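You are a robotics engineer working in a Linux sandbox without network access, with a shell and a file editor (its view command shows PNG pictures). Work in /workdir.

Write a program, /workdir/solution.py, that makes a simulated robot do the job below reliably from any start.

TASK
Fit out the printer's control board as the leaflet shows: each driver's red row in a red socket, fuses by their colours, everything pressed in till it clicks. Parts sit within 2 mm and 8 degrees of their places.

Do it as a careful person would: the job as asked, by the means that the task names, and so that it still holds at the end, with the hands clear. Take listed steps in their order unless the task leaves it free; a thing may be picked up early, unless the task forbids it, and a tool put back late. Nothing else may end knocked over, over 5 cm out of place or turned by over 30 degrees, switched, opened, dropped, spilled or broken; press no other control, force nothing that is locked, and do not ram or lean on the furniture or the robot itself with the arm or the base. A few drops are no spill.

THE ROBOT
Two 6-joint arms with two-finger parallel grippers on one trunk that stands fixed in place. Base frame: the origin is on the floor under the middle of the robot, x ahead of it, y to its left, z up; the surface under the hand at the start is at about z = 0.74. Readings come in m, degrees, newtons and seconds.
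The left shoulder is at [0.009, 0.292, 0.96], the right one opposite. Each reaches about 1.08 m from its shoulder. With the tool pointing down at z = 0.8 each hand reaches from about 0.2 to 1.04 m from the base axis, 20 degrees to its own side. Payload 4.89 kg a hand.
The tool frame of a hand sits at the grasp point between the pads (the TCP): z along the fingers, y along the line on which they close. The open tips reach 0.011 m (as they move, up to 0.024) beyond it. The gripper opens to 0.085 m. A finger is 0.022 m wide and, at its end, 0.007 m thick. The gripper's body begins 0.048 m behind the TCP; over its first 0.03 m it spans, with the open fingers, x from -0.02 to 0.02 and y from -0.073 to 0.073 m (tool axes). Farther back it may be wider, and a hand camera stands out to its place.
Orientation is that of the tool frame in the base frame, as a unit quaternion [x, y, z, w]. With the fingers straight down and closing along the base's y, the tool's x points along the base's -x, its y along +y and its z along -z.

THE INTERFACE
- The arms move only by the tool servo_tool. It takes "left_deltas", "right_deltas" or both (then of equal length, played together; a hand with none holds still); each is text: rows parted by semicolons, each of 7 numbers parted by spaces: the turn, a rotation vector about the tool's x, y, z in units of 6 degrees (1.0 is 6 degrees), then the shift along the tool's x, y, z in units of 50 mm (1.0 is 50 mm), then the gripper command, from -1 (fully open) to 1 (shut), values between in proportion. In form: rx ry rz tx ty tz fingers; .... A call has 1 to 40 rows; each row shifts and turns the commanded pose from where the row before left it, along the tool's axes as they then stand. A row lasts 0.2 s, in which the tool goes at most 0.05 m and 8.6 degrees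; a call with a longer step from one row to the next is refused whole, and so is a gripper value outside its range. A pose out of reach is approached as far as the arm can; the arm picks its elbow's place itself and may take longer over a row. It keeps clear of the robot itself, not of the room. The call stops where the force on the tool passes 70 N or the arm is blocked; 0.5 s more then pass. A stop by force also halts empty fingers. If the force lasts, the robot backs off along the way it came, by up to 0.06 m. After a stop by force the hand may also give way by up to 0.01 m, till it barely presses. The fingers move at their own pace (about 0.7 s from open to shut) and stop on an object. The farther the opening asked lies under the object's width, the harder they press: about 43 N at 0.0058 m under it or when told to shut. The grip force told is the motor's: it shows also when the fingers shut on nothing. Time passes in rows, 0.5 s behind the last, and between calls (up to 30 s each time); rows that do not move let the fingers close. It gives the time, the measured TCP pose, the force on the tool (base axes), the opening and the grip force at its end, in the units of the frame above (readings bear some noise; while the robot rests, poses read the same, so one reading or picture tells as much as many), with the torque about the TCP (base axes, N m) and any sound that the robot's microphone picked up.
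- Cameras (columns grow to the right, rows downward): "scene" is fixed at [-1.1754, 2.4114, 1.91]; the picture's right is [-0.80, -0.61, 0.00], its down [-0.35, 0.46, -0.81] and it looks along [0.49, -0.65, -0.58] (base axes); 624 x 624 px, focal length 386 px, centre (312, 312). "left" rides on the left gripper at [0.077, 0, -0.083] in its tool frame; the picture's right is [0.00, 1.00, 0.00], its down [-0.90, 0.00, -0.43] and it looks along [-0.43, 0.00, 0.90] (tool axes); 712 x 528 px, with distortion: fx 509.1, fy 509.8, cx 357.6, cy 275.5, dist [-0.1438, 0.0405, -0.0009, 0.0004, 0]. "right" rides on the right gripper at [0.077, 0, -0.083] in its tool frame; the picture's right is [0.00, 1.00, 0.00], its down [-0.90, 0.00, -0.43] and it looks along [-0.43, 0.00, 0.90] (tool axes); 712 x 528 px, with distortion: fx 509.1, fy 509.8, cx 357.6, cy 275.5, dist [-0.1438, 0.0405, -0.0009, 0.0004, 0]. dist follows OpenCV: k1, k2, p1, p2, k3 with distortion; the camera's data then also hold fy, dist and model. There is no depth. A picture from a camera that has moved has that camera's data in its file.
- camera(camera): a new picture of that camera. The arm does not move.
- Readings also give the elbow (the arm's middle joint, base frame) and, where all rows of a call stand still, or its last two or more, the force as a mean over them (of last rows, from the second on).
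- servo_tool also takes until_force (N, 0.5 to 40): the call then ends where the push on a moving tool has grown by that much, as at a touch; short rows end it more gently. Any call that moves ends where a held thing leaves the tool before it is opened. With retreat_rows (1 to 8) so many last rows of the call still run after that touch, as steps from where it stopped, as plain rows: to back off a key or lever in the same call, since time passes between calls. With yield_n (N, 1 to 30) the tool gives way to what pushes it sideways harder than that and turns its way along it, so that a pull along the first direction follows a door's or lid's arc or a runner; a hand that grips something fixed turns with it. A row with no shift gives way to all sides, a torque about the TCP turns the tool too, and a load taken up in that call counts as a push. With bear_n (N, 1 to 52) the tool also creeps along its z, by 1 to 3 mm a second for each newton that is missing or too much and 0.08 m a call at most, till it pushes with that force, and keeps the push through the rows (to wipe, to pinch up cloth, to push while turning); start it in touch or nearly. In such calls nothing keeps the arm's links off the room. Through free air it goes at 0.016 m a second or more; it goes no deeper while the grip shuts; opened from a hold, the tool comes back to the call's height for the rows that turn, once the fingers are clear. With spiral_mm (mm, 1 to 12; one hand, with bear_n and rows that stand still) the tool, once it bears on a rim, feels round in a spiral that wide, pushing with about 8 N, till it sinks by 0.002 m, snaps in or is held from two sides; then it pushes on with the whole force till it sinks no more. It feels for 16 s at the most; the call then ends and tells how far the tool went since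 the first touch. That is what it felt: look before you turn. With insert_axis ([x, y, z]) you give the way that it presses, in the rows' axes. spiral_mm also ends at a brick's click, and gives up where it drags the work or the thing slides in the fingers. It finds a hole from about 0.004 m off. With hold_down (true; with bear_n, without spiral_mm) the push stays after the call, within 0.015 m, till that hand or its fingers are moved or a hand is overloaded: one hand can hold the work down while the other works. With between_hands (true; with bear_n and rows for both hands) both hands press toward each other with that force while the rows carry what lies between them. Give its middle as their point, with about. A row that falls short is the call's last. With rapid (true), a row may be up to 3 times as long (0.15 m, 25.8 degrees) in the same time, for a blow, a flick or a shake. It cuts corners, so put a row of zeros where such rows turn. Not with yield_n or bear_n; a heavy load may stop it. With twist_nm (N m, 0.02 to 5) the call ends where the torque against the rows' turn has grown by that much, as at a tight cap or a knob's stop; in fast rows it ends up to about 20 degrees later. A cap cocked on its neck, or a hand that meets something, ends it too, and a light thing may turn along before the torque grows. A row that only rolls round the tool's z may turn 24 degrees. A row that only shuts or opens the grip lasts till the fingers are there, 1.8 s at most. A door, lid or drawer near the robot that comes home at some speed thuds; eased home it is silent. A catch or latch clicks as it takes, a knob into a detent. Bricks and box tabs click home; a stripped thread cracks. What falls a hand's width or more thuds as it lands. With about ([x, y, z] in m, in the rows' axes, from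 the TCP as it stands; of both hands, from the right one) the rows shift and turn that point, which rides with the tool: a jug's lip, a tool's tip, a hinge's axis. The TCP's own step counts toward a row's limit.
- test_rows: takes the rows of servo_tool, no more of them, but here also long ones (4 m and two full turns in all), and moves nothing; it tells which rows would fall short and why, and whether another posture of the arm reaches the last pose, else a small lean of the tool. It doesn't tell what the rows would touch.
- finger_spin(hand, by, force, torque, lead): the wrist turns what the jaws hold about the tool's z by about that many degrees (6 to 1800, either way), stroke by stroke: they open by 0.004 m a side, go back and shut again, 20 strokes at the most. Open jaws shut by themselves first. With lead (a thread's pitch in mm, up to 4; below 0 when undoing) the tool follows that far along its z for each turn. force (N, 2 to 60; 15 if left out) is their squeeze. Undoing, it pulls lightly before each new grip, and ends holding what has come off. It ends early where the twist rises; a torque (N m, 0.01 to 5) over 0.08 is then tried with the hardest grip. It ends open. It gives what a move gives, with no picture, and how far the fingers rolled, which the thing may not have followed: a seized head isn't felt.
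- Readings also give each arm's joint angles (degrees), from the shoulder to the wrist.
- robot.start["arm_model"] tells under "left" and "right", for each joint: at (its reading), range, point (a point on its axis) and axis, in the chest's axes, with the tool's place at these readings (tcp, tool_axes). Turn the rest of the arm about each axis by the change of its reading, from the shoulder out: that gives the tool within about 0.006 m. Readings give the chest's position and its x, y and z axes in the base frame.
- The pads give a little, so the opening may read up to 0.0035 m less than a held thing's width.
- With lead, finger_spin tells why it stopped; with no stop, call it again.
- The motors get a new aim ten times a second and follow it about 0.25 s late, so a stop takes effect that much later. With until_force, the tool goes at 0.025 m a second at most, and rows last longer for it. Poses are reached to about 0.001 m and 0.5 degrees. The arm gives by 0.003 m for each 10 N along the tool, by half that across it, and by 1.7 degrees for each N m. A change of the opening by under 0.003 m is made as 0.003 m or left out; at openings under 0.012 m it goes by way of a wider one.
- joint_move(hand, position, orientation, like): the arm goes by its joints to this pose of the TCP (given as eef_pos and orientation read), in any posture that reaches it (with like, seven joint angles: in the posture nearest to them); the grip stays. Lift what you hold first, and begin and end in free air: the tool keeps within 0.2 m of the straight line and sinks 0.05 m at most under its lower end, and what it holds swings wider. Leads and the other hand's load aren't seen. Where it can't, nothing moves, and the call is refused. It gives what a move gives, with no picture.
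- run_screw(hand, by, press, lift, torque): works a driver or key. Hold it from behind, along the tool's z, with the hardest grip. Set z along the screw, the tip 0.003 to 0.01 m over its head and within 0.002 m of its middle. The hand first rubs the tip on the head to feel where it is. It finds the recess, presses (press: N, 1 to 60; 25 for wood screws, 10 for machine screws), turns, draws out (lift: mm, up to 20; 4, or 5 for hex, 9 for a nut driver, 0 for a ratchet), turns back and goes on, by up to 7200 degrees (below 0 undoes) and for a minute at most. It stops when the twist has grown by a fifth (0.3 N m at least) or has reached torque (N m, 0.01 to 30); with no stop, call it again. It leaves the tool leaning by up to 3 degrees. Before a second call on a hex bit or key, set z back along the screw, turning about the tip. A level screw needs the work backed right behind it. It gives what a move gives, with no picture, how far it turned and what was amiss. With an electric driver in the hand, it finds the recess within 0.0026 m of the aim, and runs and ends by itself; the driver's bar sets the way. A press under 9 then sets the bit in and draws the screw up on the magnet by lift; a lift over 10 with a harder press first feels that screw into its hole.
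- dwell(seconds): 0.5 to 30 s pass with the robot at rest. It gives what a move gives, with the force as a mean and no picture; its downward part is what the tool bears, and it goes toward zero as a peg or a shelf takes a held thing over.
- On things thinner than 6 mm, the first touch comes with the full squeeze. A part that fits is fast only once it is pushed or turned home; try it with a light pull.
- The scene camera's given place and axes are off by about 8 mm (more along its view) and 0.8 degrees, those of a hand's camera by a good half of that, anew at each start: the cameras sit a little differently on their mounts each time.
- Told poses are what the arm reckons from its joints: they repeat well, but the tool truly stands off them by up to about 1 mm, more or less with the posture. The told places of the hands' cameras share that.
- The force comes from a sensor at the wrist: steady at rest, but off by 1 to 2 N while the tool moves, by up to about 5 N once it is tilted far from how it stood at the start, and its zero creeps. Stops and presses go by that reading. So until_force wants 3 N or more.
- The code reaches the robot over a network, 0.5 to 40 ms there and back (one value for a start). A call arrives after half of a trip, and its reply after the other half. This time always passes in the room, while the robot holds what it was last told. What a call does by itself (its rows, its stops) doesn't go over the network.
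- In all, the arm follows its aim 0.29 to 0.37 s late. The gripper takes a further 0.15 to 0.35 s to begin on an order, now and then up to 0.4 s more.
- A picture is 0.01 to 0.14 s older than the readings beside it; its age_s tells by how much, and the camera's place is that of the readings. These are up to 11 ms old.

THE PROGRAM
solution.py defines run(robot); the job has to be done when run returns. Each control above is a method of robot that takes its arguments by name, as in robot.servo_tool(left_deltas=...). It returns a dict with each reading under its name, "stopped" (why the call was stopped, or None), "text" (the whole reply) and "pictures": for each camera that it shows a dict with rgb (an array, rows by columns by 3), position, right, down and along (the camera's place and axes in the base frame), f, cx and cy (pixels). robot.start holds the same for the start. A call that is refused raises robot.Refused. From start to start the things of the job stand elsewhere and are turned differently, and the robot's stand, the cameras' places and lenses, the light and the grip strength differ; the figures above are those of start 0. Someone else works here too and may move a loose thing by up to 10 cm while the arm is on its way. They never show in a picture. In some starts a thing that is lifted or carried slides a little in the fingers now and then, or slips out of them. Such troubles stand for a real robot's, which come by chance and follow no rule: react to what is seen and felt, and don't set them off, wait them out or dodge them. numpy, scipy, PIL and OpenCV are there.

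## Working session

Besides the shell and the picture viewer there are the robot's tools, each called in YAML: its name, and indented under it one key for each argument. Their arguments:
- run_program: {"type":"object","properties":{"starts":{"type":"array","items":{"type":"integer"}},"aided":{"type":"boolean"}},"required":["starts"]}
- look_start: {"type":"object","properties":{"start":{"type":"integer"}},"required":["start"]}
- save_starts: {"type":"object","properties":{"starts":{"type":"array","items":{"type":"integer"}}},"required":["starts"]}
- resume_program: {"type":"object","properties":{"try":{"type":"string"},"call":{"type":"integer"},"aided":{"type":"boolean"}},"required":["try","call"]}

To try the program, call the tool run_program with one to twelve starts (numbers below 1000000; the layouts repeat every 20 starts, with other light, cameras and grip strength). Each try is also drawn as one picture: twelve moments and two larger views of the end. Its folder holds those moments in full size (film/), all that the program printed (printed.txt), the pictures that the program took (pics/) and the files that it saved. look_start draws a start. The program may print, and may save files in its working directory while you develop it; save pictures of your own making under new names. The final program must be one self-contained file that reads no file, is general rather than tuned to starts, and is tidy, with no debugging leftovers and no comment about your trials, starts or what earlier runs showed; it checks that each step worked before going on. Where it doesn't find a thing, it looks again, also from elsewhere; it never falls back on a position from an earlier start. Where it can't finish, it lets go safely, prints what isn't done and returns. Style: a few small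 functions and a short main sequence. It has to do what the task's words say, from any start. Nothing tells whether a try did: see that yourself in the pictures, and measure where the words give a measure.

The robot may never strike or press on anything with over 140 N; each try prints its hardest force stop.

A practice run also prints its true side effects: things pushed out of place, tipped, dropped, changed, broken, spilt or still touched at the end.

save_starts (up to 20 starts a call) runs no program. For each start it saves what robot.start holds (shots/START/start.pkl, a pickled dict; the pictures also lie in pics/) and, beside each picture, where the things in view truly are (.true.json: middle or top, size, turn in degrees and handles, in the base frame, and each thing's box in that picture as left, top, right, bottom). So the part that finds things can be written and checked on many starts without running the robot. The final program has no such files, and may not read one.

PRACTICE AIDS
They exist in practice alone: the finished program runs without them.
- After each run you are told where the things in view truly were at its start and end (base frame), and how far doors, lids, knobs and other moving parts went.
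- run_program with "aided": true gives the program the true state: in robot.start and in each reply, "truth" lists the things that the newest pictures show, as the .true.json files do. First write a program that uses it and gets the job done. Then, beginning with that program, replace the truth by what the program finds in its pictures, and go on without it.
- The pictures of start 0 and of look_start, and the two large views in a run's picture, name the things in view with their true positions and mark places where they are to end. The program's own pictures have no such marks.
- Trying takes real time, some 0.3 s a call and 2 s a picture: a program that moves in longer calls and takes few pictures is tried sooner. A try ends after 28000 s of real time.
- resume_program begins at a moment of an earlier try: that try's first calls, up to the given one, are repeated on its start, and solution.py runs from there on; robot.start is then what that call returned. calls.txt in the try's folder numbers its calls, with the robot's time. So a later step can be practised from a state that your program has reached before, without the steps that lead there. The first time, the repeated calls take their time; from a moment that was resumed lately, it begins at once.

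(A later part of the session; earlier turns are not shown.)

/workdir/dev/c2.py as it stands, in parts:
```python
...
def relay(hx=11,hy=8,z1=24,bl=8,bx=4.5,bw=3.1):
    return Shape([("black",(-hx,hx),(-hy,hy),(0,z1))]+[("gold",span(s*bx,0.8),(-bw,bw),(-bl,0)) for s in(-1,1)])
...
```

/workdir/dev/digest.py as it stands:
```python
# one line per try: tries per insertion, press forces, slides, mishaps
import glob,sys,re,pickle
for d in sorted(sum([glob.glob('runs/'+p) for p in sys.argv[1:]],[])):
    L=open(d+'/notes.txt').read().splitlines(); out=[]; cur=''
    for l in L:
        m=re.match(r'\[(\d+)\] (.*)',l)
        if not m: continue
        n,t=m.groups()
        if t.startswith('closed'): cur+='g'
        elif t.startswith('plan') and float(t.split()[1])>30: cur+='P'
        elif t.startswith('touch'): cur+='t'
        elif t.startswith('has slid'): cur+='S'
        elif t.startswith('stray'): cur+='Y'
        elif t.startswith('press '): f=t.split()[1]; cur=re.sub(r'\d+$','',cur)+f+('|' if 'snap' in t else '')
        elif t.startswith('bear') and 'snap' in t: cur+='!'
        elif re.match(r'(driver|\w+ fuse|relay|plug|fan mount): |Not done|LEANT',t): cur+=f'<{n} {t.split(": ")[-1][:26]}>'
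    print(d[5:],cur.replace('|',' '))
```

View /workdir/runs/002_start0/pics/003_right.png

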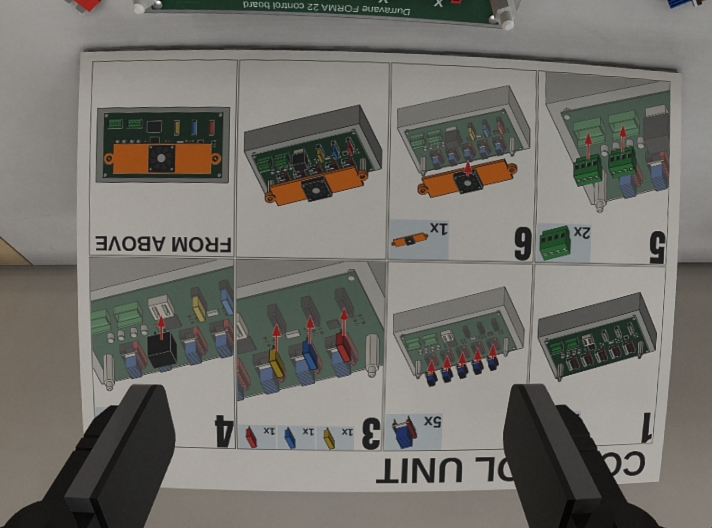

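View /workdir/runs/002_start0/pics/006_right.png

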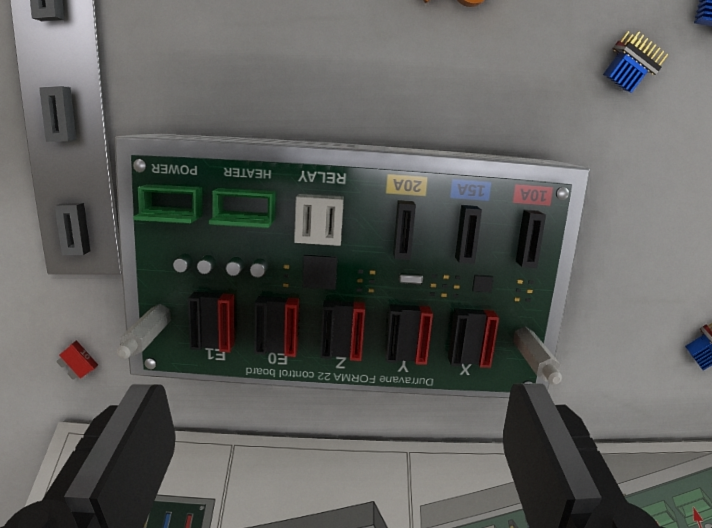

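run_program:
  starts: [142,143,144,145,146,147,148,149,150,151,152,153]

```text
start 142: the program ran to its end; ended at 1747 s after 837 calls; force stops 0; side effects: none; picture: runs/058_start142/film.png
truly, at the start (base frame, m): control unit middle [0.832, -0.26, 0.786], turned -90.0 degrees; stepper driver middle [0.733, -0.242, 0.747], turned 122.0 degrees; stepper driver middle [0.67, -0.104, 0.747], turned 142.0 degrees; stepper driver middle [0.737, -0.165, 0.747], turned 76.0 degrees; stepper driver middle [0.707, -0.023, 0.751], turned -27.0 degrees; stepper driver middle [0.918, -0.125, 0.747], turned -161.0 degrees; red fuse middle [0.845, -0.526, 0.742], turned -109.0 degrees; blue fuse middle [0.694, -0.37, 0.742], turned -70.0 degrees; yellow fuse middle [0.759, -0.491, 0.742], turned 128.0 degrees; relay middle [0.934, -0.22, 0.748], turned 20.0 degrees; terminal plug middle [0.94, -0.361, 0.746], turned -29.0 degrees; terminal plug middle [0.778, -0.613, 0.746], turned -130.0 degrees; fan mount middle [0.67, -0.24, 0.747], turned -83.0 degrees; fuse rack middle [0.802, -0.42, 0.745], turned -90.0 degrees; red tape gun middle [0.816, 0.109, 0.769], turned 10.0 degrees
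truly, at the end (base frame, m): control unit middle [0.832, -0.26, 0.786], turned -90.0 degrees; stepper driver middle [0.852, -0.26, 0.807], turned -90.0 degrees; stepper driver middle [0.852, -0.204, 0.807], turned -90.0 degrees; stepper driver middle [0.852, -0.288, 0.807], turned -90.0 degrees; stepper driver middle [0.852, -0.232, 0.807], turned -90.0 degrees; stepper driver middle [0.852, -0.316, 0.807], turned -90.0 degrees; red fuse middle [0.807, -0.186, 0.805], turned -90.0 degrees; blue fuse middle [0.807, -0.212, 0.805], turned -90.0 degrees; yellow fuse middle [0.807, -0.238, 0.805], turned -90.0 degrees; relay middle [0.805, -0.272, 0.81], turned -90.0 degrees; terminal plug middle [0.8, -0.332, 0.805], turned -91.0 degrees; terminal plug middle [0.8, -0.302, 0.805], turned -90.0 degrees; fan mount middle [0.852, -0.26, 0.833], turned 90.0 degrees; fuse rack middle [0.802, -0.42, 0.745], turned -90.0 degrees; red tape gun middle [0.816, 0.109, 0.769], turned 10.0 degrees; control board leaflet middle [1.098, -0.353, 0.873], turned -87.0 degrees
truly, parts that move: shipping carton left bottom flap turns from 90 (shut) to 0 (open) degrees: 0 at the start, 0 to 0 on the way, 0 at the end; shipping carton back bottom flap turns from 90 (shut) to 0 (open) degrees: 0 at the start, 0 to 0 on the way, 0 at the end; shipping carton back wall turns from 90 (shut) to 0 (open) degrees: 178 at the start, 178 to 178 on the way, 178 at the end; shipping carton right bottom flap turns from 90 (shut) to 0 (open) degrees: -0 at the start, -0 to -0 on the way, -0 at the end; shipping carton right wall turns from 90 (shut) to 0 (open) degrees: 2 at the start, 2 to 2 on the way, 2 at the end; shipping carton back top flap turns from 90 (shut) to 0 (open) degrees: 0 at the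 start, 0 to 0 on the way, 0 at the end; shipping carton right top flap turns from 90 (shut) to 0 (open) degrees: -0 at the start, -0 to -0 on the way, -0 at the end
[230] driver: it is not in the fingers
[837] All parts have clicked into their seats.
[837] cpu 235.213

start 143: the program ran to its end; ended at 1905 s after 805 calls; force stops 0; side effects: none; picture: runs/058_start143/film.png
truly, at the start (base frame, m): control unit middle [0.836, -0.156, 0.786], turned -81.0 degrees; stepper driver middle [0.736, 0.0, 0.747], turned 63.0 degrees; stepper driver middle [0.657, 0.013, 0.747], turned -158.0 degrees; stepper driver middle [0.926, 0.012, 0.747], turned 93.0 degrees; stepper driver middle [0.729, 0.047, 0.747], turned -67.0 degrees; stepper driver middle [0.793, -0.002, 0.751], turned 83.0 degrees; red fuse middle [0.903, -0.345, 0.742], turned 77.0 degrees; blue fuse middle [0.725, -0.384, 0.742], turned -133.0 degrees; yellow fuse middle [0.894, -0.43, 0.742], turned 131.0 degrees; relay middle [0.686, -0.475, 0.748], turned -178.0 degrees; terminal plug middle [0.77, -0.491, 0.746], turned -164.0 degrees; fan mount middle [0.655, -0.134, 0.747], turned -101.0 degrees; fuse rack middle [0.802, -0.32, 0.745], turned -90.0 degrees; red tape gun middle [0.816, 0.209, 0.769], turned 10.0 degrees
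truly, at the end (base frame, m): control unit middle [0.836, -0.156, 0.786], turned -81.0 degrees; stepper driver middle [0.856, -0.153, 0.807], turned -82.0 degrees; stepper driver middle [0.848, -0.098, 0.807], turned -82.0 degrees; stepper driver middle [0.865, -0.208, 0.807], turned -81.0 degrees; stepper driver middle [0.852, -0.125, 0.807], turned -81.0 degrees; stepper driver middle [0.86, -0.181, 0.807], turned -82.0 degrees; red fuse middle [0.801, -0.087, 0.805], turned 99.0 degrees; blue fuse middle [0.805, -0.112, 0.805], turned -81.0 degrees; yellow fuse middle [0.809, -0.138, 0.805], turned -81.0 degrees; relay middle [0.812, -0.172, 0.81], turned -81.0 degrees; terminal plug middle [0.811, -0.202, 0.805], turned -82.0 degrees; terminal plug middle [0.815, -0.232, 0.805], turned -81.0 degrees; fan mount middle [0.856, -0.153, 0.833], turned -81.0 degrees; fuse rack middle [0.802, -0.32, 0.745], turned -90.0 degrees; control board leaflet middle [1.112, -0.096, 0.873], turned -93.0 degrees; red tape gun middle [0.816, 0.209, 0.769], turned 10.0 degrees
truly, parts that move: shipping carton left bottom flap turns from 90 (shut) to 0 (open) degrees: 0 at the start, 0 to 0 on the way, 0 at the end; shipping carton right bottom flap turns from 90 (shut) to 0 (open) degrees: -0 at the start, -0 to -0 on the way, -0 at the end; shipping carton right wall turns from 90 (shut) to 0 (open) degrees: 2 at the start, 2 to 2 on the way, 2 at the end; shipping carton back bottom flap turns from 90 (shut) to 0 (open) degrees: 0 at the start, 0 to 0 on the way, 0 at the end; shipping carton back top flap turns from 90 (shut) to 0 (open) degrees: 0 at the start, 0 to 0 on the way, 0 at the end; shipping carton right top flap turns from 90 (shut) to 0 (open) degrees: -0 at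 the start, -0 to -0 on the way, -0 at the end; shipping carton back wall turns from 90 (shut) to 0 (open) degrees: 178 at the start, 178 to 178 on the way, 178 at the end
[805] All parts have clicked into their seats.
[805] cpu 264.668

start 144: the program ran to its end; ended at 1797 s after 792 calls; force stops 0; side effects: none; picture: runs/058_start144/film.png
truly, at the start (base frame, m): control unit middle [0.845, -0.188, 0.786], turned -105.0 degrees; stepper driver middle [0.745, 0.017, 0.747], turned -107.0 degrees; stepper driver middle [0.65, -0.027, 0.747], turned -82.0 degrees; stepper driver middle [0.908, -0.037, 0.751], turned -83.0 degrees; stepper driver middle [0.858, 0.016, 0.747], turned 109.0 degrees; stepper driver middle [0.765, -0.034, 0.747], turned 148.0 degrees; red fuse middle [0.836, -0.339, 0.745], turned 96.0 degrees; blue fuse middle [0.732, -0.317, 0.744], turned 121.0 degrees; yellow fuse middle [0.753, -0.441, 0.742], turned -40.0 degrees; relay middle [0.785, -0.497, 0.748], turned 140.0 degrees; terminal plug middle [0.922, -0.336, 0.746], turned -109.0 degrees; terminal plug middle [0.926, -0.415, 0.746], turned -155.0 degrees; fan mount middle [0.695, -0.186, 0.747], turned 100.0 degrees; red tape gun middle [0.816, 0.159, 0.769], turned 10.0 degrees; shipping carton right bottom flap middle [0.7, 0.365, 0.744], turned to -0.0 degrees (shut 90.0, open 0.0); fuse rack middle [0.756, -0.349, 0.745], turned -84.0 degrees
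truly, at the end (base frame, m): control unit middle [0.845, -0.188, 0.786], turned -105.0 degrees; stepper driver middle [0.871, -0.166, 0.807], turned -105.0 degrees; stepper driver middle [0.878, -0.139, 0.807], turned -104.0 degrees; stepper driver middle [0.85, -0.247, 0.807], turned -104.0 degrees; stepper driver middle [0.857, -0.22, 0.807], turned -105.0 degrees; stepper driver middle [0.864, -0.193, 0.807], turned -105.0 degrees; red fuse middle [0.84, -0.11, 0.805], turned -105.0 degrees; blue fuse middle [0.833, -0.135, 0.805], turned -105.0 degrees; yellow fuse middle [0.826, -0.16, 0.805], turned -105.0 degrees; relay middle [0.816, -0.193, 0.81], turned -105.0 degrees; terminal plug middle [0.803, -0.22, 0.805], turned -104.0 degrees; terminal plug middle [0.796, -0.249, 0.805], turned -104.0 degrees; fan mount middle [0.864, -0.193, 0.833], turned 75.0 degrees; control board leaflet middle [1.075, -0.256, 0.873], turned -85.0 degrees; fuse rack middle [0.756, -0.349, 0.745], turned -84.0 degrees; red tape gun middle [0.816, 0.159, 0.769], turned 10.0 degrees
truly, parts that move: shipping carton right bottom flap turns from 90 (shut) to 0 (open) degrees: -0 at the start, -0 to -0 on the way, -0 at the end; shipping carton back bottom flap turns from 90 (shut) to 0 (open) degrees: 0 at the start, 0 to 0 on the way, 0 at the end; shipping carton left bottom flap turns from 90 (shut) to 0 (open) degrees: 0 at the start, 0 to 0 on the way, 0 at the end; shipping carton front bottom flap turns from 90 (shut) to 0 (open) degrees: 0 at the start, 0 to 0 on the way, 0 at the end; shipping carton right wall turns from 90 (shut) to 0 (open) degrees: 2 at the start, 2 to 2 on the way, 2 at the end; shipping carton back top flap turns from 90 (shut) to 0 (open) degrees: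 0 at the start, 0 to 0 on the way, 0 at the end; shipping carton back wall turns from 90 (shut) to 0 (open) degrees: 178 at the start, 178 to 178 on the way, 178 at the end; shipping carton right top flap turns from 90 (shut) to 0 (open) degrees: -0 at the start, -0 to -0 on the way, -0 at the end
[792] All parts have clicked into their seats.
[792] cpu 201.001

start 145: the program ran to its end; ended at 1946 s after 918 calls; force stops 0; side effects: none; picture: runs/058_start145/film.png
truly, at the start (base frame, m): control unit middle [0.684, 0.521, 0.786], turned 96.0 degrees; stepper driver middle [0.558, 0.428, 0.747], turned -113.0 degrees; stepper driver middle [0.42, 0.495, 0.747], turned 52.0 degrees; stepper driver middle [0.523, 0.598, 0.747], turned 34.0 degrees; stepper driver middle [0.457, 0.642, 0.747], turned -99.0 degrees; stepper driver middle [0.596, 0.67, 0.747], turned 88.0 degrees; red fuse middle [0.863, 0.464, 0.742], turned -43.0 degrees; yellow fuse middle [0.842, 0.345, 0.742], turned -135.0 degrees; relay middle [0.924, 0.295, 0.748], turned -88.0 degrees; terminal plug middle [0.631, 0.363, 0.746], turned 172.0 degrees; terminal plug middle [0.817, 0.278, 0.746], turned -116.0 degrees; fan mount middle [0.528, 0.363, 0.747], turned 145.0 degrees; red tape gun middle [0.394, 0.76, 0.769], turned 55.0 degrees; control board leaflet middle [0.775, 0.789, 0.873], turned -45.0 degrees
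truly, at the end (base frame, m): control unit middle [0.684, 0.521, 0.786], turned 96.0 degrees; red fuse middle [0.717, 0.45, 0.805], turned 96.0 degrees; blue fuse middle [0.714, 0.476, 0.805], turned 96.0 degrees; yellow fuse middle [0.711, 0.502, 0.805], turned 96.0 degrees; relay middle [0.71, 0.536, 0.81], turned -84.0 degrees; terminal plug middle [0.712, 0.566, 0.805], turned 96.0 degrees; terminal plug middle [0.708, 0.596, 0.805], turned 96.0 degrees; fan mount middle [0.664, 0.519, 0.833], turned 96.0 degrees; control board leaflet middle [0.775, 0.789, 0.873], turned -45.0 degrees; fuse rack middle [0.758, 0.376, 0.745], turned -45.0 degrees; red tape gun middle [0.394, 0.76, 0.769], turned 55.0 degrees; motor shaft middle [0.432, -0.805, 0.809], turned to -0.0 degrees (shut 0.0, open 360.0); double gear middle [0.566, -0.651, 0.751], turned -135.0 degrees; double gear middle [0.502, -0.714, 0.751], turned -135.0 degrees; gearbox frame middle [0.392, -0.845, 0.8], turned -135.0 degrees; output gear middle [0.566, -0.778, 0.76], turned -135.0 degrees
truly, parts that move: shipping carton right bottom flap turns from 90 (shut) to 0 (open) degrees: -0 at the start, -0 to -0 on the way, -0 at the end; shipping carton right wall turns from 90 (shut) to 0 (open) degrees: 2 at the start, 2 to 2 on the way, 2 at the end; shipping carton back bottom flap turns from 90 (shut) to 0 (open) degrees: 0 at the start, 0 to 0 on the way, 0 at the end; shipping carton back wall turns from 90 (shut) to 0 (open) degrees: 178 at the start, 178 to 178 on the way, 178 at the end; shipping carton right top flap turns from 90 (shut) to 0 (open) degrees: -0 at the start, -0 to -0 on the way, -0 at the end; shipping carton back top flap turns from 90 (shut) to 0 (open) degrees: 0 at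 the start, 0 to 0 on the way, 0 at the end; motor shaft turns from 0 (shut) to 360 (open) degrees: -0 at the start, -0 to -0 on the way, -0 at the end
[127] driver: it is not in the fingers
[644] relay: it is not in the fingers
[918] All parts have clicked into their seats.
[918] cpu 273.116

start 146: the program ran to its end; ended at 2097 s after 888 calls; force stops 0; side effects: none; picture: runs/058_start146/film.png
truly, at the start (base frame, m): control unit middle [0.832, -0.16, 0.786], turned -90.0 degrees; stepper driver middle [0.648, -0.14, 0.747], turned -143.0 degrees; stepper driver middle [0.805, 0.025, 0.747], turned -84.0 degrees; stepper driver middle [0.927, -0.045, 0.747], turned 88.0 degrees; stepper driver middle [0.712, -0.01, 0.747], turned 135.0 degrees; stepper driver middle [0.875, 0.028, 0.747], turned -85.0 degrees; blue fuse middle [0.787, -0.413, 0.742], turned -33.0 degrees; yellow fuse middle [0.784, -0.332, 0.745], turned 46.0 degrees; relay middle [0.953, -0.359, 0.748], turned -31.0 degrees; terminal plug middle [0.639, -0.288, 0.746], turned -64.0 degrees; terminal plug middle [0.651, -0.21, 0.746], turned 86.0 degrees; fan mount middle [0.716, -0.167, 0.747], turned 91.0 degrees; fuse rack middle [0.802, -0.32, 0.745], turned -90.0 degrees
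truly, at the end (base frame, m): control unit middle [0.832, -0.16, 0.786], turned -90.0 degrees; stepper driver middle [0.852, -0.104, 0.807], turned -90.0 degrees; stepper driver middle [0.852, -0.16, 0.807], turned -90.0 degrees; stepper driver middle [0.852, -0.216, 0.807], turned -90.0 degrees; stepper driver middle [0.852, -0.132, 0.807], turned -90.0 degrees; stepper driver middle [0.852, -0.188, 0.807], turned -90.0 degrees; red fuse middle [0.807, -0.086, 0.805], turned 90.0 degrees; blue fuse middle [0.807, -0.112, 0.805], turned -90.0 degrees; yellow fuse middle [0.807, -0.138, 0.805], turned -90.0 degrees; relay middle [0.805, -0.172, 0.81], turned -90.0 degrees; terminal plug middle [0.8, -0.202, 0.805], turned -90.0 degrees; terminal plug middle [0.8, -0.232, 0.805], turned -90.0 degrees; fan mount middle [0.852, -0.16, 0.833], turned 90.0 degrees; fuse rack middle [0.803, -0.32, 0.745], turned -90.0 degrees; red tape gun middle [0.816, 0.209, 0.769], turned 10.0 degrees; control board leaflet middle [1.135, -0.136, 0.873], turned -98.0 degrees
truly, parts that move: shipping carton left bottom flap turns from 90 (shut) to 0 (open) degrees: 0 at the start, 0 to 0 on the way, 0 at the end; shipping carton right bottom flap turns from 90 (shut) to 0 (open) degrees: -0 at the start, -0 to -0 on the way, -0 at the end; shipping carton right wall turns from 90 (shut) to 0 (open) degrees: 2 at the start, 2 to 2 on the way, 2 at the end; shipping carton back bottom flap turns from 90 (shut) to 0 (open) degrees: 0 at the start, 0 to 0 on the way, 0 at the end; shipping carton right top flap turns from 90 (shut) to 0 (open) degrees: -0 at the start, -0 to -0 on the way, -0 at the end; shipping carton back wall turns from 90 (shut) to 0 (open) degrees: 178 at the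 start, 178 to 178 on the way, 178 at the end
[425] red fuse: it is not in the fingers
[888] All parts have clicked into their seats.
[888] cpu 282.687

start 147: the program ran to its end; ended at 1765 s after 841 calls; force stops 0; side effects: none; picture: runs/058_start147/film.png
truly, at the start (base frame, m): control unit middle [0.85, -0.171, 0.786], turned 76.0 degrees; stepper driver middle [0.696, -0.007, 0.747], turned -124.0 degrees; stepper driver middle [0.739, 0.007, 0.747], turned 94.0 degrees; stepper driver middle [0.794, -0.018, 0.747], turned -120.0 degrees; stepper driver middle [0.83, 0.056, 0.747], turned -73.0 degrees; stepper driver middle [0.947, 0.003, 0.747], turned 138.0 degrees; red fuse middle [0.854, -0.404, 0.742], turned -14.0 degrees; blue fuse middle [0.685, -0.339, 0.742], turned 97.0 degrees; yellow fuse middle [0.796, -0.414, 0.742], turned 9.0 degrees; relay middle [0.908, -0.391, 0.748], turned 47.0 degrees; terminal plug middle [0.936, -0.342, 0.746], turned 3.0 degrees; terminal plug middle [0.721, -0.427, 0.746], turned 70.0 degrees; fan mount middle [0.669, -0.174, 0.747], turned -99.0 degrees; fuse rack middle [0.802, -0.32, 0.745], turned -90.0 degrees
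truly, at the end (base frame, m): control unit middle [0.85, -0.171, 0.786], turned 76.0 degrees; stepper driver middle [0.817, -0.22, 0.807], turned 76.0 degrees; stepper driver middle [0.824, -0.193, 0.807], turned 76.0 degrees; stepper driver middle [0.831, -0.166, 0.807], turned 76.0 degrees; stepper driver middle [0.838, -0.139, 0.807], turned 75.0 degrees; stepper driver middle [0.845, -0.112, 0.807], turned 75.0 degrees; red fuse middle [0.856, -0.249, 0.805], turned 76.0 degrees; blue fuse middle [0.863, -0.224, 0.805], turned 76.0 degrees; yellow fuse middle [0.869, -0.199, 0.805], turned 76.0 degrees; relay middle [0.88, -0.166, 0.81], turned 76.0 degrees; terminal plug middle [0.899, -0.109, 0.805], turned 75.0 degrees; terminal plug middle [0.892, -0.138, 0.805], turned 76.0 degrees; fan mount middle [0.831, -0.166, 0.833], turned 76.0 degrees; control board leaflet middle [1.108, -0.098, 0.873], turned -89.0 degrees; fuse rack middle [0.802, -0.32, 0.745], turned -90.0 degrees; red tape gun middle [0.816, 0.209, 0.769], turned 10.0 degrees
truly, parts that move: shipping carton left bottom flap turns from 90 (shut) to 0 (open) degrees: 0 at the start, 0 to 0 on the way, 0 at the end; shipping carton back bottom flap turns from 90 (shut) to 0 (open) degrees: 0 at the start, 0 to 0 on the way, 0 at the end; shipping carton back wall turns from 90 (shut) to 0 (open) degrees: 178 at the start, 178 to 178 on the way, 178 at the end; shipping carton right bottom flap turns from 90 (shut) to 0 (open) degrees: -0 at the start, -0 to -0 on the way, -0 at the end; shipping carton right wall turns from 90 (shut) to 0 (open) degrees: 2 at the start, 2 to 2 on the way, 2 at the end; shipping carton back top flap turns from 90 (shut) to 0 (open) degrees: 0 at the start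, 0 to 0 on the way, 0 at the end; shipping carton right top flap turns from 90 (shut) to 0 (open) degrees: -0 at the start, -0 to -0 on the way, -0 at the end
[841] All parts have clicked into their seats.
[841] cpu 185.886

start 148: the program ran to its end; ended at 2250 s after 975 calls; force stops 0; side effects: none; picture: runs/058_start148/film.png
truly, at the start (base frame, m): control unit middle [0.846, -0.16, 0.786], turned -90.0 degrees; stepper driver middle [0.78, 0.023, 0.747], turned -5.0 degrees; stepper driver middle [0.838, 0.023, 0.747], turned -177.0 degrees; stepper driver middle [0.744, -0.027, 0.747], turned 167.0 degrees; stepper driver middle [0.898, 0.014, 0.747], turned 137.0 degrees; stepper driver middle [0.958, -0.001, 0.747], turned -74.0 degrees; red fuse middle [0.808, -0.386, 0.742], turned -19.0 degrees; blue fuse middle [0.644, -0.25, 0.742], turned -97.0 degrees; yellow fuse middle [0.9, -0.336, 0.745], turned -80.0 degrees; relay middle [0.639, -0.354, 0.748], turned -130.0 degrees; terminal plug middle [0.828, -0.467, 0.746], turned -50.0 degrees; terminal plug middle [0.72, -0.438, 0.746], turned -68.0 degrees; fan mount middle [0.675, -0.071, 0.747], turned 89.0 degrees; red tape gun middle [0.816, 0.209, 0.769], turned 10.0 degrees; shipping carton right bottom flap middle [0.7, 0.415, 0.744], turned to -0.0 degrees (shut 90.0, open 0.0); shipping carton back bottom flap middle [0.696, 0.445, 0.751], turned to 0.0 degrees (shut 90.0, open 0.0)
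truly, at the end (base frame, m): control unit middle [0.846, -0.16, 0.786], turned -90.0 degrees; stepper driver middle [0.866, -0.132, 0.807], turned -89.0 degrees; stepper driver middle [0.866, -0.16, 0.807], turned -89.0 degrees; stepper driver middle [0.866, -0.104, 0.807], turned -90.0 degrees; stepper driver middle [0.866, -0.188, 0.807], turned -89.0 degrees; stepper driver middle [0.866, -0.216, 0.807], turned -90.0 degrees; red fuse middle [0.821, -0.086, 0.805], turned 90.0 degrees; blue fuse middle [0.821, -0.112, 0.805], turned -90.0 degrees; yellow fuse middle [0.821, -0.138, 0.805], turned -90.0 degrees; relay middle [0.819, -0.172, 0.81], turned 90.0 degrees; terminal plug middle [0.814, -0.232, 0.805], turned -89.0 degrees; terminal plug middle [0.814, -0.202, 0.805], turned -89.0 degrees; fan mount middle [0.866, -0.16, 0.833], turned 90.0 degrees; fuse rack middle [0.871, -0.316, 0.745], turned -80.0 degrees; control board leaflet middle [1.111, -0.138, 0.873], turned -92.0 degrees; red tape gun middle [0.816, 0.209, 0.769], turned 10.0 degrees
truly, parts that move: shipping carton right bottom flap turns from 90 (shut) to 0 (open) degrees: -0 at the start, -0 to -0 on the way, -0 at the end; shipping carton back bottom flap turns from 90 (shut) to 0 (open) degrees: 0 at the start, 0 to 0 on the way, 0 at the end; shipping carton left bottom flap turns from 90 (shut) to 0 (open) degrees: 0 at the start, 0 to 0 on the way, 0 at the end; shipping carton back wall turns from 90 (shut) to 0 (open) degrees: 178 at the start, 178 to 178 on the way, 178 at the end; shipping carton back top flap turns from 90 (shut) to 0 (open) degrees: 0 at the start, 0 to 0 on the way, 0 at the end; shipping carton right wall turns from 90 (shut) to 0 (open) degrees: 2 at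 the start, 2 to 2 on the way, 2 at the end; shipping carton right top flap turns from 90 (shut) to 0 (open) degrees: -0 at the start, -0 to -0 on the way, -0 at the end
[80] driver: it is not in the fingers
[465] red fuse: it is not in the fingers
[823] plug: it is not in the fingers
[975] All parts have clicked into their seats.
[975] cpu 304.066

start 149: the program ran to its end; ended at 2223 s after 974 calls; force stops 0; side effects: none; picture: runs/058_start149/film.png
truly, at the start (base frame, m): control unit middle [0.871, -0.145, 0.786], turned 88.0 degrees; stepper driver middle [0.731, -0.167, 0.747], turned -68.0 degrees; stepper driver middle [0.837, 0.01, 0.747], turned 37.0 degrees; stepper driver middle [0.671, -0.098, 0.747], turned -25.0 degrees; stepper driver middle [0.95, 0.068, 0.747], turned 162.0 degrees; stepper driver middle [0.899, 0.027, 0.747], turned 10.0 degrees; red fuse middle [0.743, -0.226, 0.742], turned 137.0 degrees; blue fuse middle [0.736, -0.44, 0.742], turned 142.0 degrees; yellow fuse middle [0.794, -0.298, 0.745], turned 157.0 degrees; relay middle [0.921, -0.304, 0.748], turned -78.0 degrees; terminal plug middle [0.786, -0.485, 0.746], turned -101.0 degrees; terminal plug middle [0.89, -0.412, 0.746], turned -75.0 degrees; fan mount middle [0.667, -0.301, 0.747], turned -93.0 degrees; red tape gun middle [0.816, 0.209, 0.769], turned 10.0 degrees
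truly, at the end (base frame, m): control unit middle [0.871, -0.145, 0.786], turned 88.0 degrees; stepper driver middle [0.85, -0.201, 0.807], turned 88.0 degrees; stepper driver middle [0.851, -0.145, 0.807], turned 88.0 degrees; stepper driver middle [0.85, -0.173, 0.807], turned 88.0 degrees; stepper driver middle [0.853, -0.089, 0.807], turned 88.0 degrees; stepper driver middle [0.852, -0.117, 0.807], turned 88.0 degrees; red fuse middle [0.894, -0.22, 0.805], turned -92.0 degrees; blue fuse middle [0.895, -0.194, 0.805], turned 88.0 degrees; yellow fuse middle [0.896, -0.168, 0.805], turned 88.0 degrees; relay middle [0.899, -0.134, 0.81], turned 88.0 degrees; terminal plug middle [0.905, -0.104, 0.805], turned 88.0 degrees; terminal plug middle [0.906, -0.074, 0.805], turned 88.0 degrees; fan mount middle [0.851, -0.145, 0.833], turned 88.0 degrees; fuse rack middle [0.802, -0.32, 0.745], turned -90.0 degrees; red tape gun middle [0.816, 0.209, 0.769], turned 10.0 degrees; control board leaflet middle [1.115, -0.213, 0.873], turned -80.0 degrees
truly, parts that move: shipping carton left bottom flap turns from 90 (shut) to 0 (open) degrees: 0 at the start, 0 to 0 on the way, 0 at the end; shipping carton back bottom flap turns from 90 (shut) to 0 (open) degrees: 0 at the start, 0 to 0 on the way, 0 at the end; shipping carton back wall turns from 90 (shut) to 0 (open) degrees: 178 at the start, 178 to 178 on the way, 178 at the end; shipping carton right bottom flap turns from 90 (shut) to 0 (open) degrees: -0 at the start, -0 to -0 on the way, -0 at the end; shipping carton right wall turns from 90 (shut) to 0 (open) degrees: 2 at the start, 2 to 2 on the way, 2 at the end; shipping carton back top flap turns from 90 (shut) to 0 (open) degrees: 0 at the start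, 0 to 0 on the way, 0 at the end; shipping carton right top flap turns from 90 (shut) to 0 (open) degrees: -0 at the start, -0 to -0 on the way, -0 at the end
[77] driver: it is not in the fingers
[765] plug: it is not in the fingers
[974] All parts have clicked into their seats.
[974] cpu 295.869

start 150: the program ran to its end; ended at 1976 s after 890 calls; force stops 0; side effects: none; picture: runs/058_start150/film.png
truly, at the start (base frame, m): control unit middle [0.835, -0.24, 0.786], turned 7.0 degrees; stepper driver middle [0.895, -0.045, 0.747], turned 56.0 degrees; stepper driver middle [0.804, 0.014, 0.747], turned -89.0 degrees; stepper driver middle [0.747, -0.064, 0.747], turned 31.0 degrees; stepper driver middle [0.887, -0.002, 0.747], turned 87.0 degrees; stepper driver middle [0.824, -0.034, 0.747], turned 31.0 degrees; red fuse middle [0.938, -0.371, 0.742], turned 154.0 degrees; blue fuse middle [0.678, -0.451, 0.742], turned 127.0 degrees; yellow fuse middle [0.934, -0.438, 0.742], turned -94.0 degrees; relay middle [0.688, -0.3, 0.748], turned 123.0 degrees; terminal plug middle [0.636, -0.291, 0.746], turned -178.0 degrees; terminal plug middle [0.644, -0.236, 0.746], turned 68.0 degrees; fan mount middle [0.665, -0.052, 0.747], turned -76.0 degrees; fuse rack middle [0.802, -0.37, 0.745], turned -90.0 degrees; red tape gun middle [0.816, 0.159, 0.769], turned 10.0 degrees
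truly, at the end (base frame, m): control unit middle [0.835, -0.24, 0.786], turned 7.0 degrees; stepper driver middle [0.888, -0.214, 0.807], turned 7.0 degrees; stepper driver middle [0.805, -0.223, 0.807], turned 7.0 degrees; stepper driver middle [0.777, -0.227, 0.807], turned 7.0 degrees; stepper driver middle [0.86, -0.217, 0.807], turned 7.0 degrees; stepper driver middle [0.833, -0.22, 0.807], turned 7.0 degrees; red fuse middle [0.764, -0.273, 0.805], turned 7.0 degrees; blue fuse middle [0.79, -0.271, 0.805], turned 7.0 degrees; yellow fuse middle [0.816, -0.267, 0.805], turned 7.0 degrees; relay middle [0.85, -0.265, 0.81], turned -173.0 degrees; terminal plug middle [0.881, -0.267, 0.805], turned 7.0 degrees; terminal plug middle [0.91, -0.264, 0.805], turned 7.0 degrees; fan mount middle [0.833, -0.22, 0.833], turned -173.0 degrees; fuse rack middle [0.802, -0.37, 0.745], turned -90.0 degrees; control board leaflet middle [1.12, -0.178, 0.873], turned -93.0 degrees; shipping carton left bottom flap middle [0.7, 0.575, 0.748], turned to 0.0 degrees (shut 90.0, open 0.0)
truly, parts that move: shipping carton left bottom flap turns from 90 (shut) to 0 (open) degrees: 0 at the start, 0 to 0 on the way, 0 at the end; shipping carton back bottom flap turns from 90 (shut) to 0 (open) degrees: 0 at the start, 0 to 0 on the way, 0 at the end; shipping carton back wall turns from 90 (shut) to 0 (open) degrees: 178 at the start, 178 to 178 on the way, 178 at the end; shipping carton right bottom flap turns from 90 (shut) to 0 (open) degrees: -0 at the start, -0 to -0 on the way, -0 at the end; shipping carton right wall turns from 90 (shut) to 0 (open) degrees: 2 at the start, 2 to 2 on the way, 2 at the end; shipping carton back top flap turns from 90 (shut) to 0 (open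) degrees: 0 at the start, 0 to 0 on the way, 0 at the end; shipping carton right top flap turns from 90 (shut) to 0 (open) degrees: -0 at the start, -0 to -0 on the way, -0 at the end
[447] red fuse: it is not in the fingers
[890] All parts have clicked into their seats.
[890] cpu 303.417

start 151: the program ran to its end; ended at 1863 s after 823 calls; force stops 0; side effects: none; picture: runs/058_start151/film.png
truly, at the start (base frame, m): control unit middle [0.844, -0.185, 0.786], turned -94.0 degrees; stepper driver middle [0.709, -0.046, 0.747], turned 56.0 degrees; stepper driver middle [0.773, 0.019, 0.747], turned -88.0 degrees; stepper driver middle [0.661, -0.1, 0.747], turned -170.0 degrees; stepper driver middle [0.878, 0.041, 0.747], turned -80.0 degrees; stepper driver middle [0.869, -0.021, 0.747], turned 105.0 degrees; red fuse middle [0.882, -0.4, 0.742], turned 121.0 degrees; blue fuse middle [0.7, -0.184, 0.742], turned -101.0 degrees; yellow fuse middle [0.877, -0.337, 0.743], turned 83.0 degrees; relay middle [0.948, -0.264, 0.748], turned -88.0 degrees; terminal plug middle [0.728, -0.457, 0.746], turned -76.0 degrees; terminal plug middle [0.677, -0.224, 0.746], turned 131.0 degrees; fan mount middle [0.91, -0.482, 0.747], turned -18.0 degrees; red tape gun middle [0.816, 0.159, 0.769], turned 10.0 degrees
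truly, at the end (base frame, m): control unit middle [0.844, -0.185, 0.786], turned -94.0 degrees; stepper driver middle [0.866, -0.159, 0.807], turned -94.0 degrees; stepper driver middle [0.864, -0.187, 0.807], turned -94.0 degrees; stepper driver middle [0.868, -0.131, 0.807], turned -94.0 degrees; stepper driver middle [0.86, -0.243, 0.807], turned -94.0 degrees; stepper driver middle [0.862, -0.215, 0.807], turned -94.0 degrees; red fuse middle [0.824, -0.11, 0.805], turned 86.0 degrees; blue fuse middle [0.822, -0.136, 0.805], turned -94.0 degrees; yellow fuse middle [0.821, -0.162, 0.805], turned -94.0 degrees; relay middle [0.816, -0.195, 0.81], turned -94.0 degrees; terminal plug middle [0.807, -0.255, 0.805], turned -94.0 degrees; terminal plug middle [0.809, -0.225, 0.805], turned -94.0 degrees; fan mount middle [0.864, -0.187, 0.833], turned -94.0 degrees; fuse rack middle [0.855, -0.366, 0.745], turned -91.0 degrees; red tape gun middle [0.816, 0.159, 0.769], turned 10.0 degrees; control board leaflet middle [1.119, -0.244, 0.873], turned -89.0 degrees
truly, parts that move: shipping carton right bottom flap turns from 90 (shut) to 0 (open) degrees: -0 at the start, -0 to -0 on the way, -0 at the end; shipping carton right wall turns from 90 (shut) to 0 (open) degrees: 2 at the start, 2 to 2 on the way, 2 at the end; shipping carton back bottom flap turns from 90 (shut) to 0 (open) degrees: 0 at the start, 0 to 0 on the way, 0 at the end; shipping carton back wall turns from 90 (shut) to 0 (open) degrees: 178 at the start, 178 to 178 on the way, 178 at the end; shipping carton back top flap turns from 90 (shut) to 0 (open) degrees: 0 at the start, 0 to 0 on the way, 0 at the end; shipping carton right top flap turns from 90 (shut) to 0 (open) degrees: -0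 at the start, -0 to -0 on the way, -0 at the end
[823] All parts have clicked into their seats.
[823] cpu 221.137

start 152: the program ran to its end; ended at 1988 s after 892 calls; force stops 0; side effects: none; picture: runs/058_start152/film.png
truly, at the start (base frame, m): control unit middle [0.867, -0.185, 0.786], turned 175.0 degrees; stepper driver middle [0.67, 0.022, 0.747], turned 38.0 degrees; stepper driver middle [0.708, -0.062, 0.747], turned -107.0 degrees; stepper driver middle [0.758, -0.028, 0.747], turned -119.0 degrees; stepper driver middle [0.97, 0.046, 0.747], turned 86.0 degrees; stepper driver middle [0.8, 0.06, 0.747], turned 50.0 degrees; red fuse middle [0.943, -0.292, 0.742], turned 12.0 degrees; blue fuse middle [0.745, -0.41, 0.742], turned 76.0 degrees; yellow fuse middle [0.812, -0.382, 0.742], turned -87.0 degrees; relay middle [0.701, -0.473, 0.748], turned -87.0 degrees; terminal plug middle [0.734, -0.378, 0.746], turned 84.0 degrees; terminal plug middle [0.797, -0.442, 0.746], turned 127.0 degrees; fan mount middle [0.682, -0.193, 0.747], turned 120.0 degrees; fuse rack middle [0.802, -0.32, 0.745], turned -90.0 degrees; red tape gun middle [0.816, 0.209, 0.769], turned 10.0 degrees
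truly, at the end (base frame, m): control unit middle [0.867, -0.185, 0.786], turned 175.0 degrees; stepper driver middle [0.921, -0.21, 0.807], turned 175.0 degrees; stepper driver middle [0.893, -0.208, 0.807], turned 175.0 degrees; stepper driver middle [0.865, -0.205, 0.807], turned 175.0 degrees; stepper driver middle [0.809, -0.2, 0.807], turned 175.0 degrees; stepper driver middle [0.837, -0.203, 0.807], turned 175.0 degrees; red fuse middle [0.943, -0.167, 0.805], turned 175.0 degrees; blue fuse middle [0.917, -0.165, 0.805], turned 175.0 degrees; yellow fuse middle [0.891, -0.162, 0.805], turned 175.0 degrees; relay middle [0.857, -0.157, 0.81], turned -5.0 degrees; terminal plug middle [0.828, -0.149, 0.806], turned 175.0 degrees; terminal plug middle [0.798, -0.147, 0.806], turned 175.0 degrees; fan mount middle [0.865, -0.205, 0.833], turned 175.0 degrees; fuse rack middle [0.802, -0.32, 0.745], turned -90.0 degrees; control board leaflet middle [1.115, -0.219, 0.873], turned -91.0 degrees; shipping carton left bottom flap middle [0.7, 0.625, 0.748], turned to 0.0 degrees (shut 90.0, open 0.0)
truly, parts that move: shipping carton left bottom flap turns from 90 (shut) to 0 (open) degrees: 0 at the start, 0 to 0 on the way, 0 at the end; shipping carton back bottom flap turns from 90 (shut) to 0 (open) degrees: 0 at the start, 0 to 0 on the way, 0 at the end; shipping carton back wall turns from 90 (shut) to 0 (open) degrees: 178 at the start, 178 to 178 on the way, 178 at the end; shipping carton right wall turns from 90 (shut) to 0 (open) degrees: 2 at the start, 2 to 2 on the way, 2 at the end; shipping carton back top flap turns from 90 (shut) to 0 (open) degrees: 0 at the start, 0 to 0 on the way, 0 at the end; shipping carton right top flap turns from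 90 (shut) to 0 (open) degrees: -0 at the start, -0 to -0 on the way, -0 at the end; shipping carton right bottom flap turns from 90 (shut) to 0 (open) degrees: -0 at the start, -0 to -0 on the way, -0 at the end
[597] relay: something is in the way on the table
[892] All parts have clicked into their seats.
[892] cpu 270.061

start 153: the program ran to its end; ended at 2534 s after 1056 calls; force stops 0; side effects: none; picture: runs/058_start153/film.png
truly, at the start (base frame, m): control unit middle [0.838, -0.191, 0.786], turned -96.0 degrees; stepper driver middle [0.721, -0.163, 0.747], turned 117.0 degrees; stepper driver middle [0.769, 0.025, 0.747], turned -45.0 degrees; stepper driver middle [0.839, -0.006, 0.747], turned 75.0 degrees; stepper driver middle [0.978, -0.056, 0.747], turned 73.0 degrees; stepper driver middle [0.922, -0.056, 0.747], turned 23.0 degrees; red fuse middle [0.86, -0.385, 0.742], turned 57.0 degrees; blue fuse middle [0.694, -0.224, 0.742], turned 7.0 degrees; yellow fuse middle [0.777, -0.374, 0.745], turned -135.0 degrees; relay middle [0.684, -0.5, 0.748], turned -93.0 degrees; terminal plug middle [0.949, -0.232, 0.746], turned -56.0 degrees; terminal plug middle [0.942, -0.336, 0.746], turned 49.0 degrees; fan mount middle [0.659, -0.091, 0.747], turned -85.0 degrees; fuse rack middle [0.739, -0.362, 0.745], turned -87.0 degrees; red tape gun middle [0.816, 0.159, 0.769], turned 10.0 degrees; shipping carton right bottom flap middle [0.7, 0.365, 0.744], turned to -0.0 degrees (shut 90.0, open 0.0)
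truly, at the end (base frame, m): control unit middle [0.816, -0.126, 0.786], turned -92.0 degrees; stepper driver middle [0.838, -0.07, 0.807], turned -91.0 degrees; stepper driver middle [0.837, -0.098, 0.807], turned -92.0 degrees; stepper driver middle [0.836, -0.126, 0.807], turned -92.0 degrees; stepper driver middle [0.834, -0.182, 0.807], turned -91.0 degrees; stepper driver middle [0.835, -0.154, 0.807], turned -92.0 degrees; red fuse middle [0.793, -0.051, 0.805], turned -92.0 degrees; blue fuse middle [0.793, -0.077, 0.805], turned -92.0 degrees; yellow fuse middle [0.792, -0.103, 0.805], turned -92.0 degrees; relay middle [0.789, -0.137, 0.81], turned -91.0 degrees; terminal plug middle [0.782, -0.196, 0.805], turned -92.0 degrees; terminal plug middle [0.783, -0.167, 0.805], turned -91.0 degrees; fan mount middle [0.836, -0.126, 0.833], turned 88.0 degrees; red tape gun middle [0.816, 0.159, 0.769], turned 10.0 degrees; fuse rack middle [0.739, -0.362, 0.745], turned -87.0 degrees; control board leaflet middle [1.107, -0.316, 0.873], turned -87.0 degrees
truly, parts that move: shipping carton right bottom flap turns from 90 (shut) to 0 (open) degrees: -0 at the start, -0 to -0 on the way, -0 at the end; shipping carton left bottom flap turns from 90 (shut) to 0 (open) degrees: 0 at the start, 0 to 0 on the way, 0 at the end; shipping carton back bottom flap turns from 90 (shut) to 0 (open) degrees: 0 at the start, 0 to 0 on the way, 0 at the end; shipping carton back wall turns from 90 (shut) to 0 (open) degrees: 178 at the start, 178 to 178 on the way, 178 at the end; shipping carton right wall turns from 90 (shut) to 0 (open) degrees: 2 at the start, 2 to 2 on the way, 2 at the end; shipping carton back top flap turns from 90 (shut) to 0 (open) degrees: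 0 at the start, 0 to 0 on the way, 0 at the end; shipping carton right top flap turns from 90 (shut) to 0 (open) degrees: -0 at the start, -0 to -0 on the way, -0 at the end
[348] driver: it is not in the fingers
[574] red fuse: it is not in the fingers
[1056] All parts have clicked into their seats.
[1056] cpu 386.208
```

```bash
cd /workdir
python3 dev/digest.py '058_*' | cut -c1-260; grep -n "refit\|board (" runs/058_start153/notes.txt | head -4 | cut -c1-150; grep "^\[\([0-9]\|[0-9][0-9]\)\]" runs/058_start153/notes.txt | grep -v "part\|hint\|steer" | head -20 | cut -c1-170; echo; awk -F'[][]' '$2>=560 && $2<=640' runs/058_start152/notes.txt | grep -v "hint\|steer\|part " | cut -c1-190 | head -24
```

```text
058_start142 ggt32 gt32 ggt16 g<230 it is not in the fingers>ggt32 gggt24 ggt32 ggt32 ggt24 ggt24 ggt24 ggt24 gt32 
058_start143 ggt24 ggt16 ggt32 gt24 gggt32 ggt24 ggt32 ggt24 ggt24 ggt24 ggt24 gt32 
058_start144 ggt32 ggt32 ggt24 gggt16 gt16 Pggt32 ggt32 ggt24 ggt24 ggt24 ggt24 gt32 
058_start145 ggt32 g<127 it is not in the fingers>ggt24 ggt24 ggt32 ggt24 ggt24 ggt24 ggt16 gg<644 it is not in the fingers>ggt40 ggt24 ggt24 gt24 
058_start146 ggt24 ggt24 ggt24 ggt16 Pgggt32 Pgg<425 it is not in the fingers>gt16 ggt24 ggt24 ggt24 ggt16 ggt16 gt16 
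058_start147 ggt32 ggt32 gggt32 ggSt32 Pgggt24 ggt32 ggt32 ggt24 ggt32 ggt24 ggt24 gt24 
058_start148 gg<80 it is not in the fingers>gt32 gggt32 ggt16 ggt32 Pgggt24 g<465 it is not in the fingers>ggt32 ggt24 ggt24 gSt24 ggt24 g<823 it is not in the fingers>ggt32 gt32 
058_start149 gg<77 it is not in the fingers>ggt16 gt32 gggt32 gggt24 gggt16 ggt24 ggt24 Pgggt24 ggt24 gg<765 it is not in the fingers>ggt16 ggt24 gt16 
058_start150 ggt32 ggt24 gggt24 gggt24 gggt24 gg<447 it is not in the fingers>gt24 ggt32 ggt16 ggt40 ggt24 ggt32 gt32 
058_start151 ggt32 ggt16 ggt32 gggt24 ggt24 ggt24 ggt24 ggt24 ggt24 ggt24 ggt24 gt24 
058_start152 ggt24 ggt32 ggt16 gggt32 gggt32 ggt24 ggt16 ggt24 g<597 something is in the way on>ggt24 ggt52 ggt24 gt32 
058_start153 ggt24 gggt32 Pggggt24 ggg<348 it is not in the fingers>Ygggt32 Pggggt16 g<574 it is not in the fingers>ggt24 gt32 ggt32 ggt24 gggt24 ggt16 gtt24 
40:[58] refit [ 0.17 -0.43  0.36] 0.57
71:[121] refit [ 0.39 -0.76 -0.26] 0.588
117:[203] refit [-0.02  0.05 -0.07] 0.59
167:[299] refit [-0.01 -0.08  0.01] 0.587
[3] board [ 833.38 -192.46  783.4 ] -96.717 [    0.65 21401.84     0.32  9321.37]
[10] leaflet 4.278 [897.57  16.11] -0.504
[13] board [ 834.7  -197.69  791.12] -96.03 [    0.63 24692.74     0.3  13632.85]
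[16] board [ 806.57 -124.23  788.46] -91.076 [    0.63 26978.67     0.35 15110.09]
[20] board [ 818.13 -117.27  790.18] -90.985 [    0.63 26332.38     0.2  16196.88]
[24] board [ 809.81 -122.04  791.64] -91.186 [    0.59 30696.89     0.18 19480.45]
[24] misses 33.518
[27] board [ 809.81 -121.43  790.7 ] -91.137 [    0.65 16118.06     0.22  4556.81]
[27] misses 1.443
[27] fingers [0.45 0.11 0.21] 0.297
[27] fingers [1.81 0.03 0.17] 0.25
[27] fingers [ 2.72  0.19 -0.01] 0.223
[27] fingers [0.41 0.1  0.16] 0.331
[27] calibrated [ 816.23 -125.5   793.7 ] [-0.07  0.26  0.52] [ 5.66 -3.74  4.42]
[49] leaflet 18.774 [1011.42 -320.32] 2.759
[49] rack thing [ 739.54 -363.71  745.  ] tilt 0.0 xz 0.00 yz -0.00 yaw 93.1 low -1.0 [0.42 0.1  0.09 0.09 0.08]
[49] == checkpoint driver
[58] refit [ 0.17 -0.43  0.36] 0.57
[58] aligned 0.604
[64] raw 1.033 driver [ 721.84 -163.35  748.2 ] tilt 102.0 xz 0.98 yz -0.00 yaw 116.9 low 0.9

[561] sight held [-0.01 -0.02  0.01] [ 0.   -0.04 -0.  ] 0.836 board [-0.06  0.05 -0.2 ] 794.6 -0.017 0.558
[564] lower [-0.1  0.5  7.6] [0.8 1.1 0.5] stopped in row 7 (right hand): the force on the tool changed by as much as was a
[564] touch [-0.11  0.08 -0.87] [-0.14  0.28 -0.05] [0.8 1.1 0.5] 18.7 None []
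[565] press 8 [ 878.5 -160.1  836.4] [-2.1  0.1  7.9] None [ 0.2 -0.6] -1.108
[566] press 16 [ 878.5 -160.   834.6] [-4.6 -0.5 14.3] None [-0.52 -0.95] -2.908
[567] press 24 [ 878.  -160.2  831. ] [-4.1  0.7 23.2] snap [-1.37 -1.15] -6.508
[569] pressed [-0.07  0.01 -6.29] [-0.12 -0.06 -0.16] [ 0.1 -1.4  3.1] 18.7 None []
[581] refit [-0.44  0.   -0.08] 0.584
[581] aligned 0.6
[581] confirm 1.097 [0.04 0.1  0.02]
[581] == checkpoint relay
[587] raw 1.025 relay [ 701.38 -473.36  749.01] tilt 89.9 xz 0.00 yz 1.00 yaw -177.1 low 1.2
[587] inspect 1.025 relay [ 701.38 -473.36  747.77] tilt 89.9 xz 0.00 yz 1.00 yaw -177.1 low 0.0 [-0.27  1.15  0.14]
[587] plan 8.735 22.0 0.116 0.0 relay [666.02 -47.29 747.75] tilt 90.0 xz 0.00 yz 1.00 yaw -179.5 low 0.0
[589] lower [ 0.63  0.1  -0.28] [-0.4  0.9  0.3] None
[591] closed 22.1 22.0 [-0.3  0.5  0.5] [ 0.53  0.1  -0.18] 45.5
[592] load [-0.2 -0.6  1. ]
[597] lower [ 0.9  -0.35 14.64] [0.6 0.2 0.3] stopped in row 4 (right hand): the force on the tool changed by as much as was a
[597] relay: something is in the way on the table
[602] lower [ 0.2   0.18 14.2 ] [0.1 0.9 0.5] stopped in row 4 (right hand): the force on the tool changed by as much as was a
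[608] board [ 867.93 -184.31  786.74] 174.811 [    0.63 20692.84     0.28  9071.27]
[614] refit [-0.28  0.09 -0.07] 0.59
[614] aligned 0.598
[637] leaflet 18.917 [1019.66 -218.18] -1.487
```

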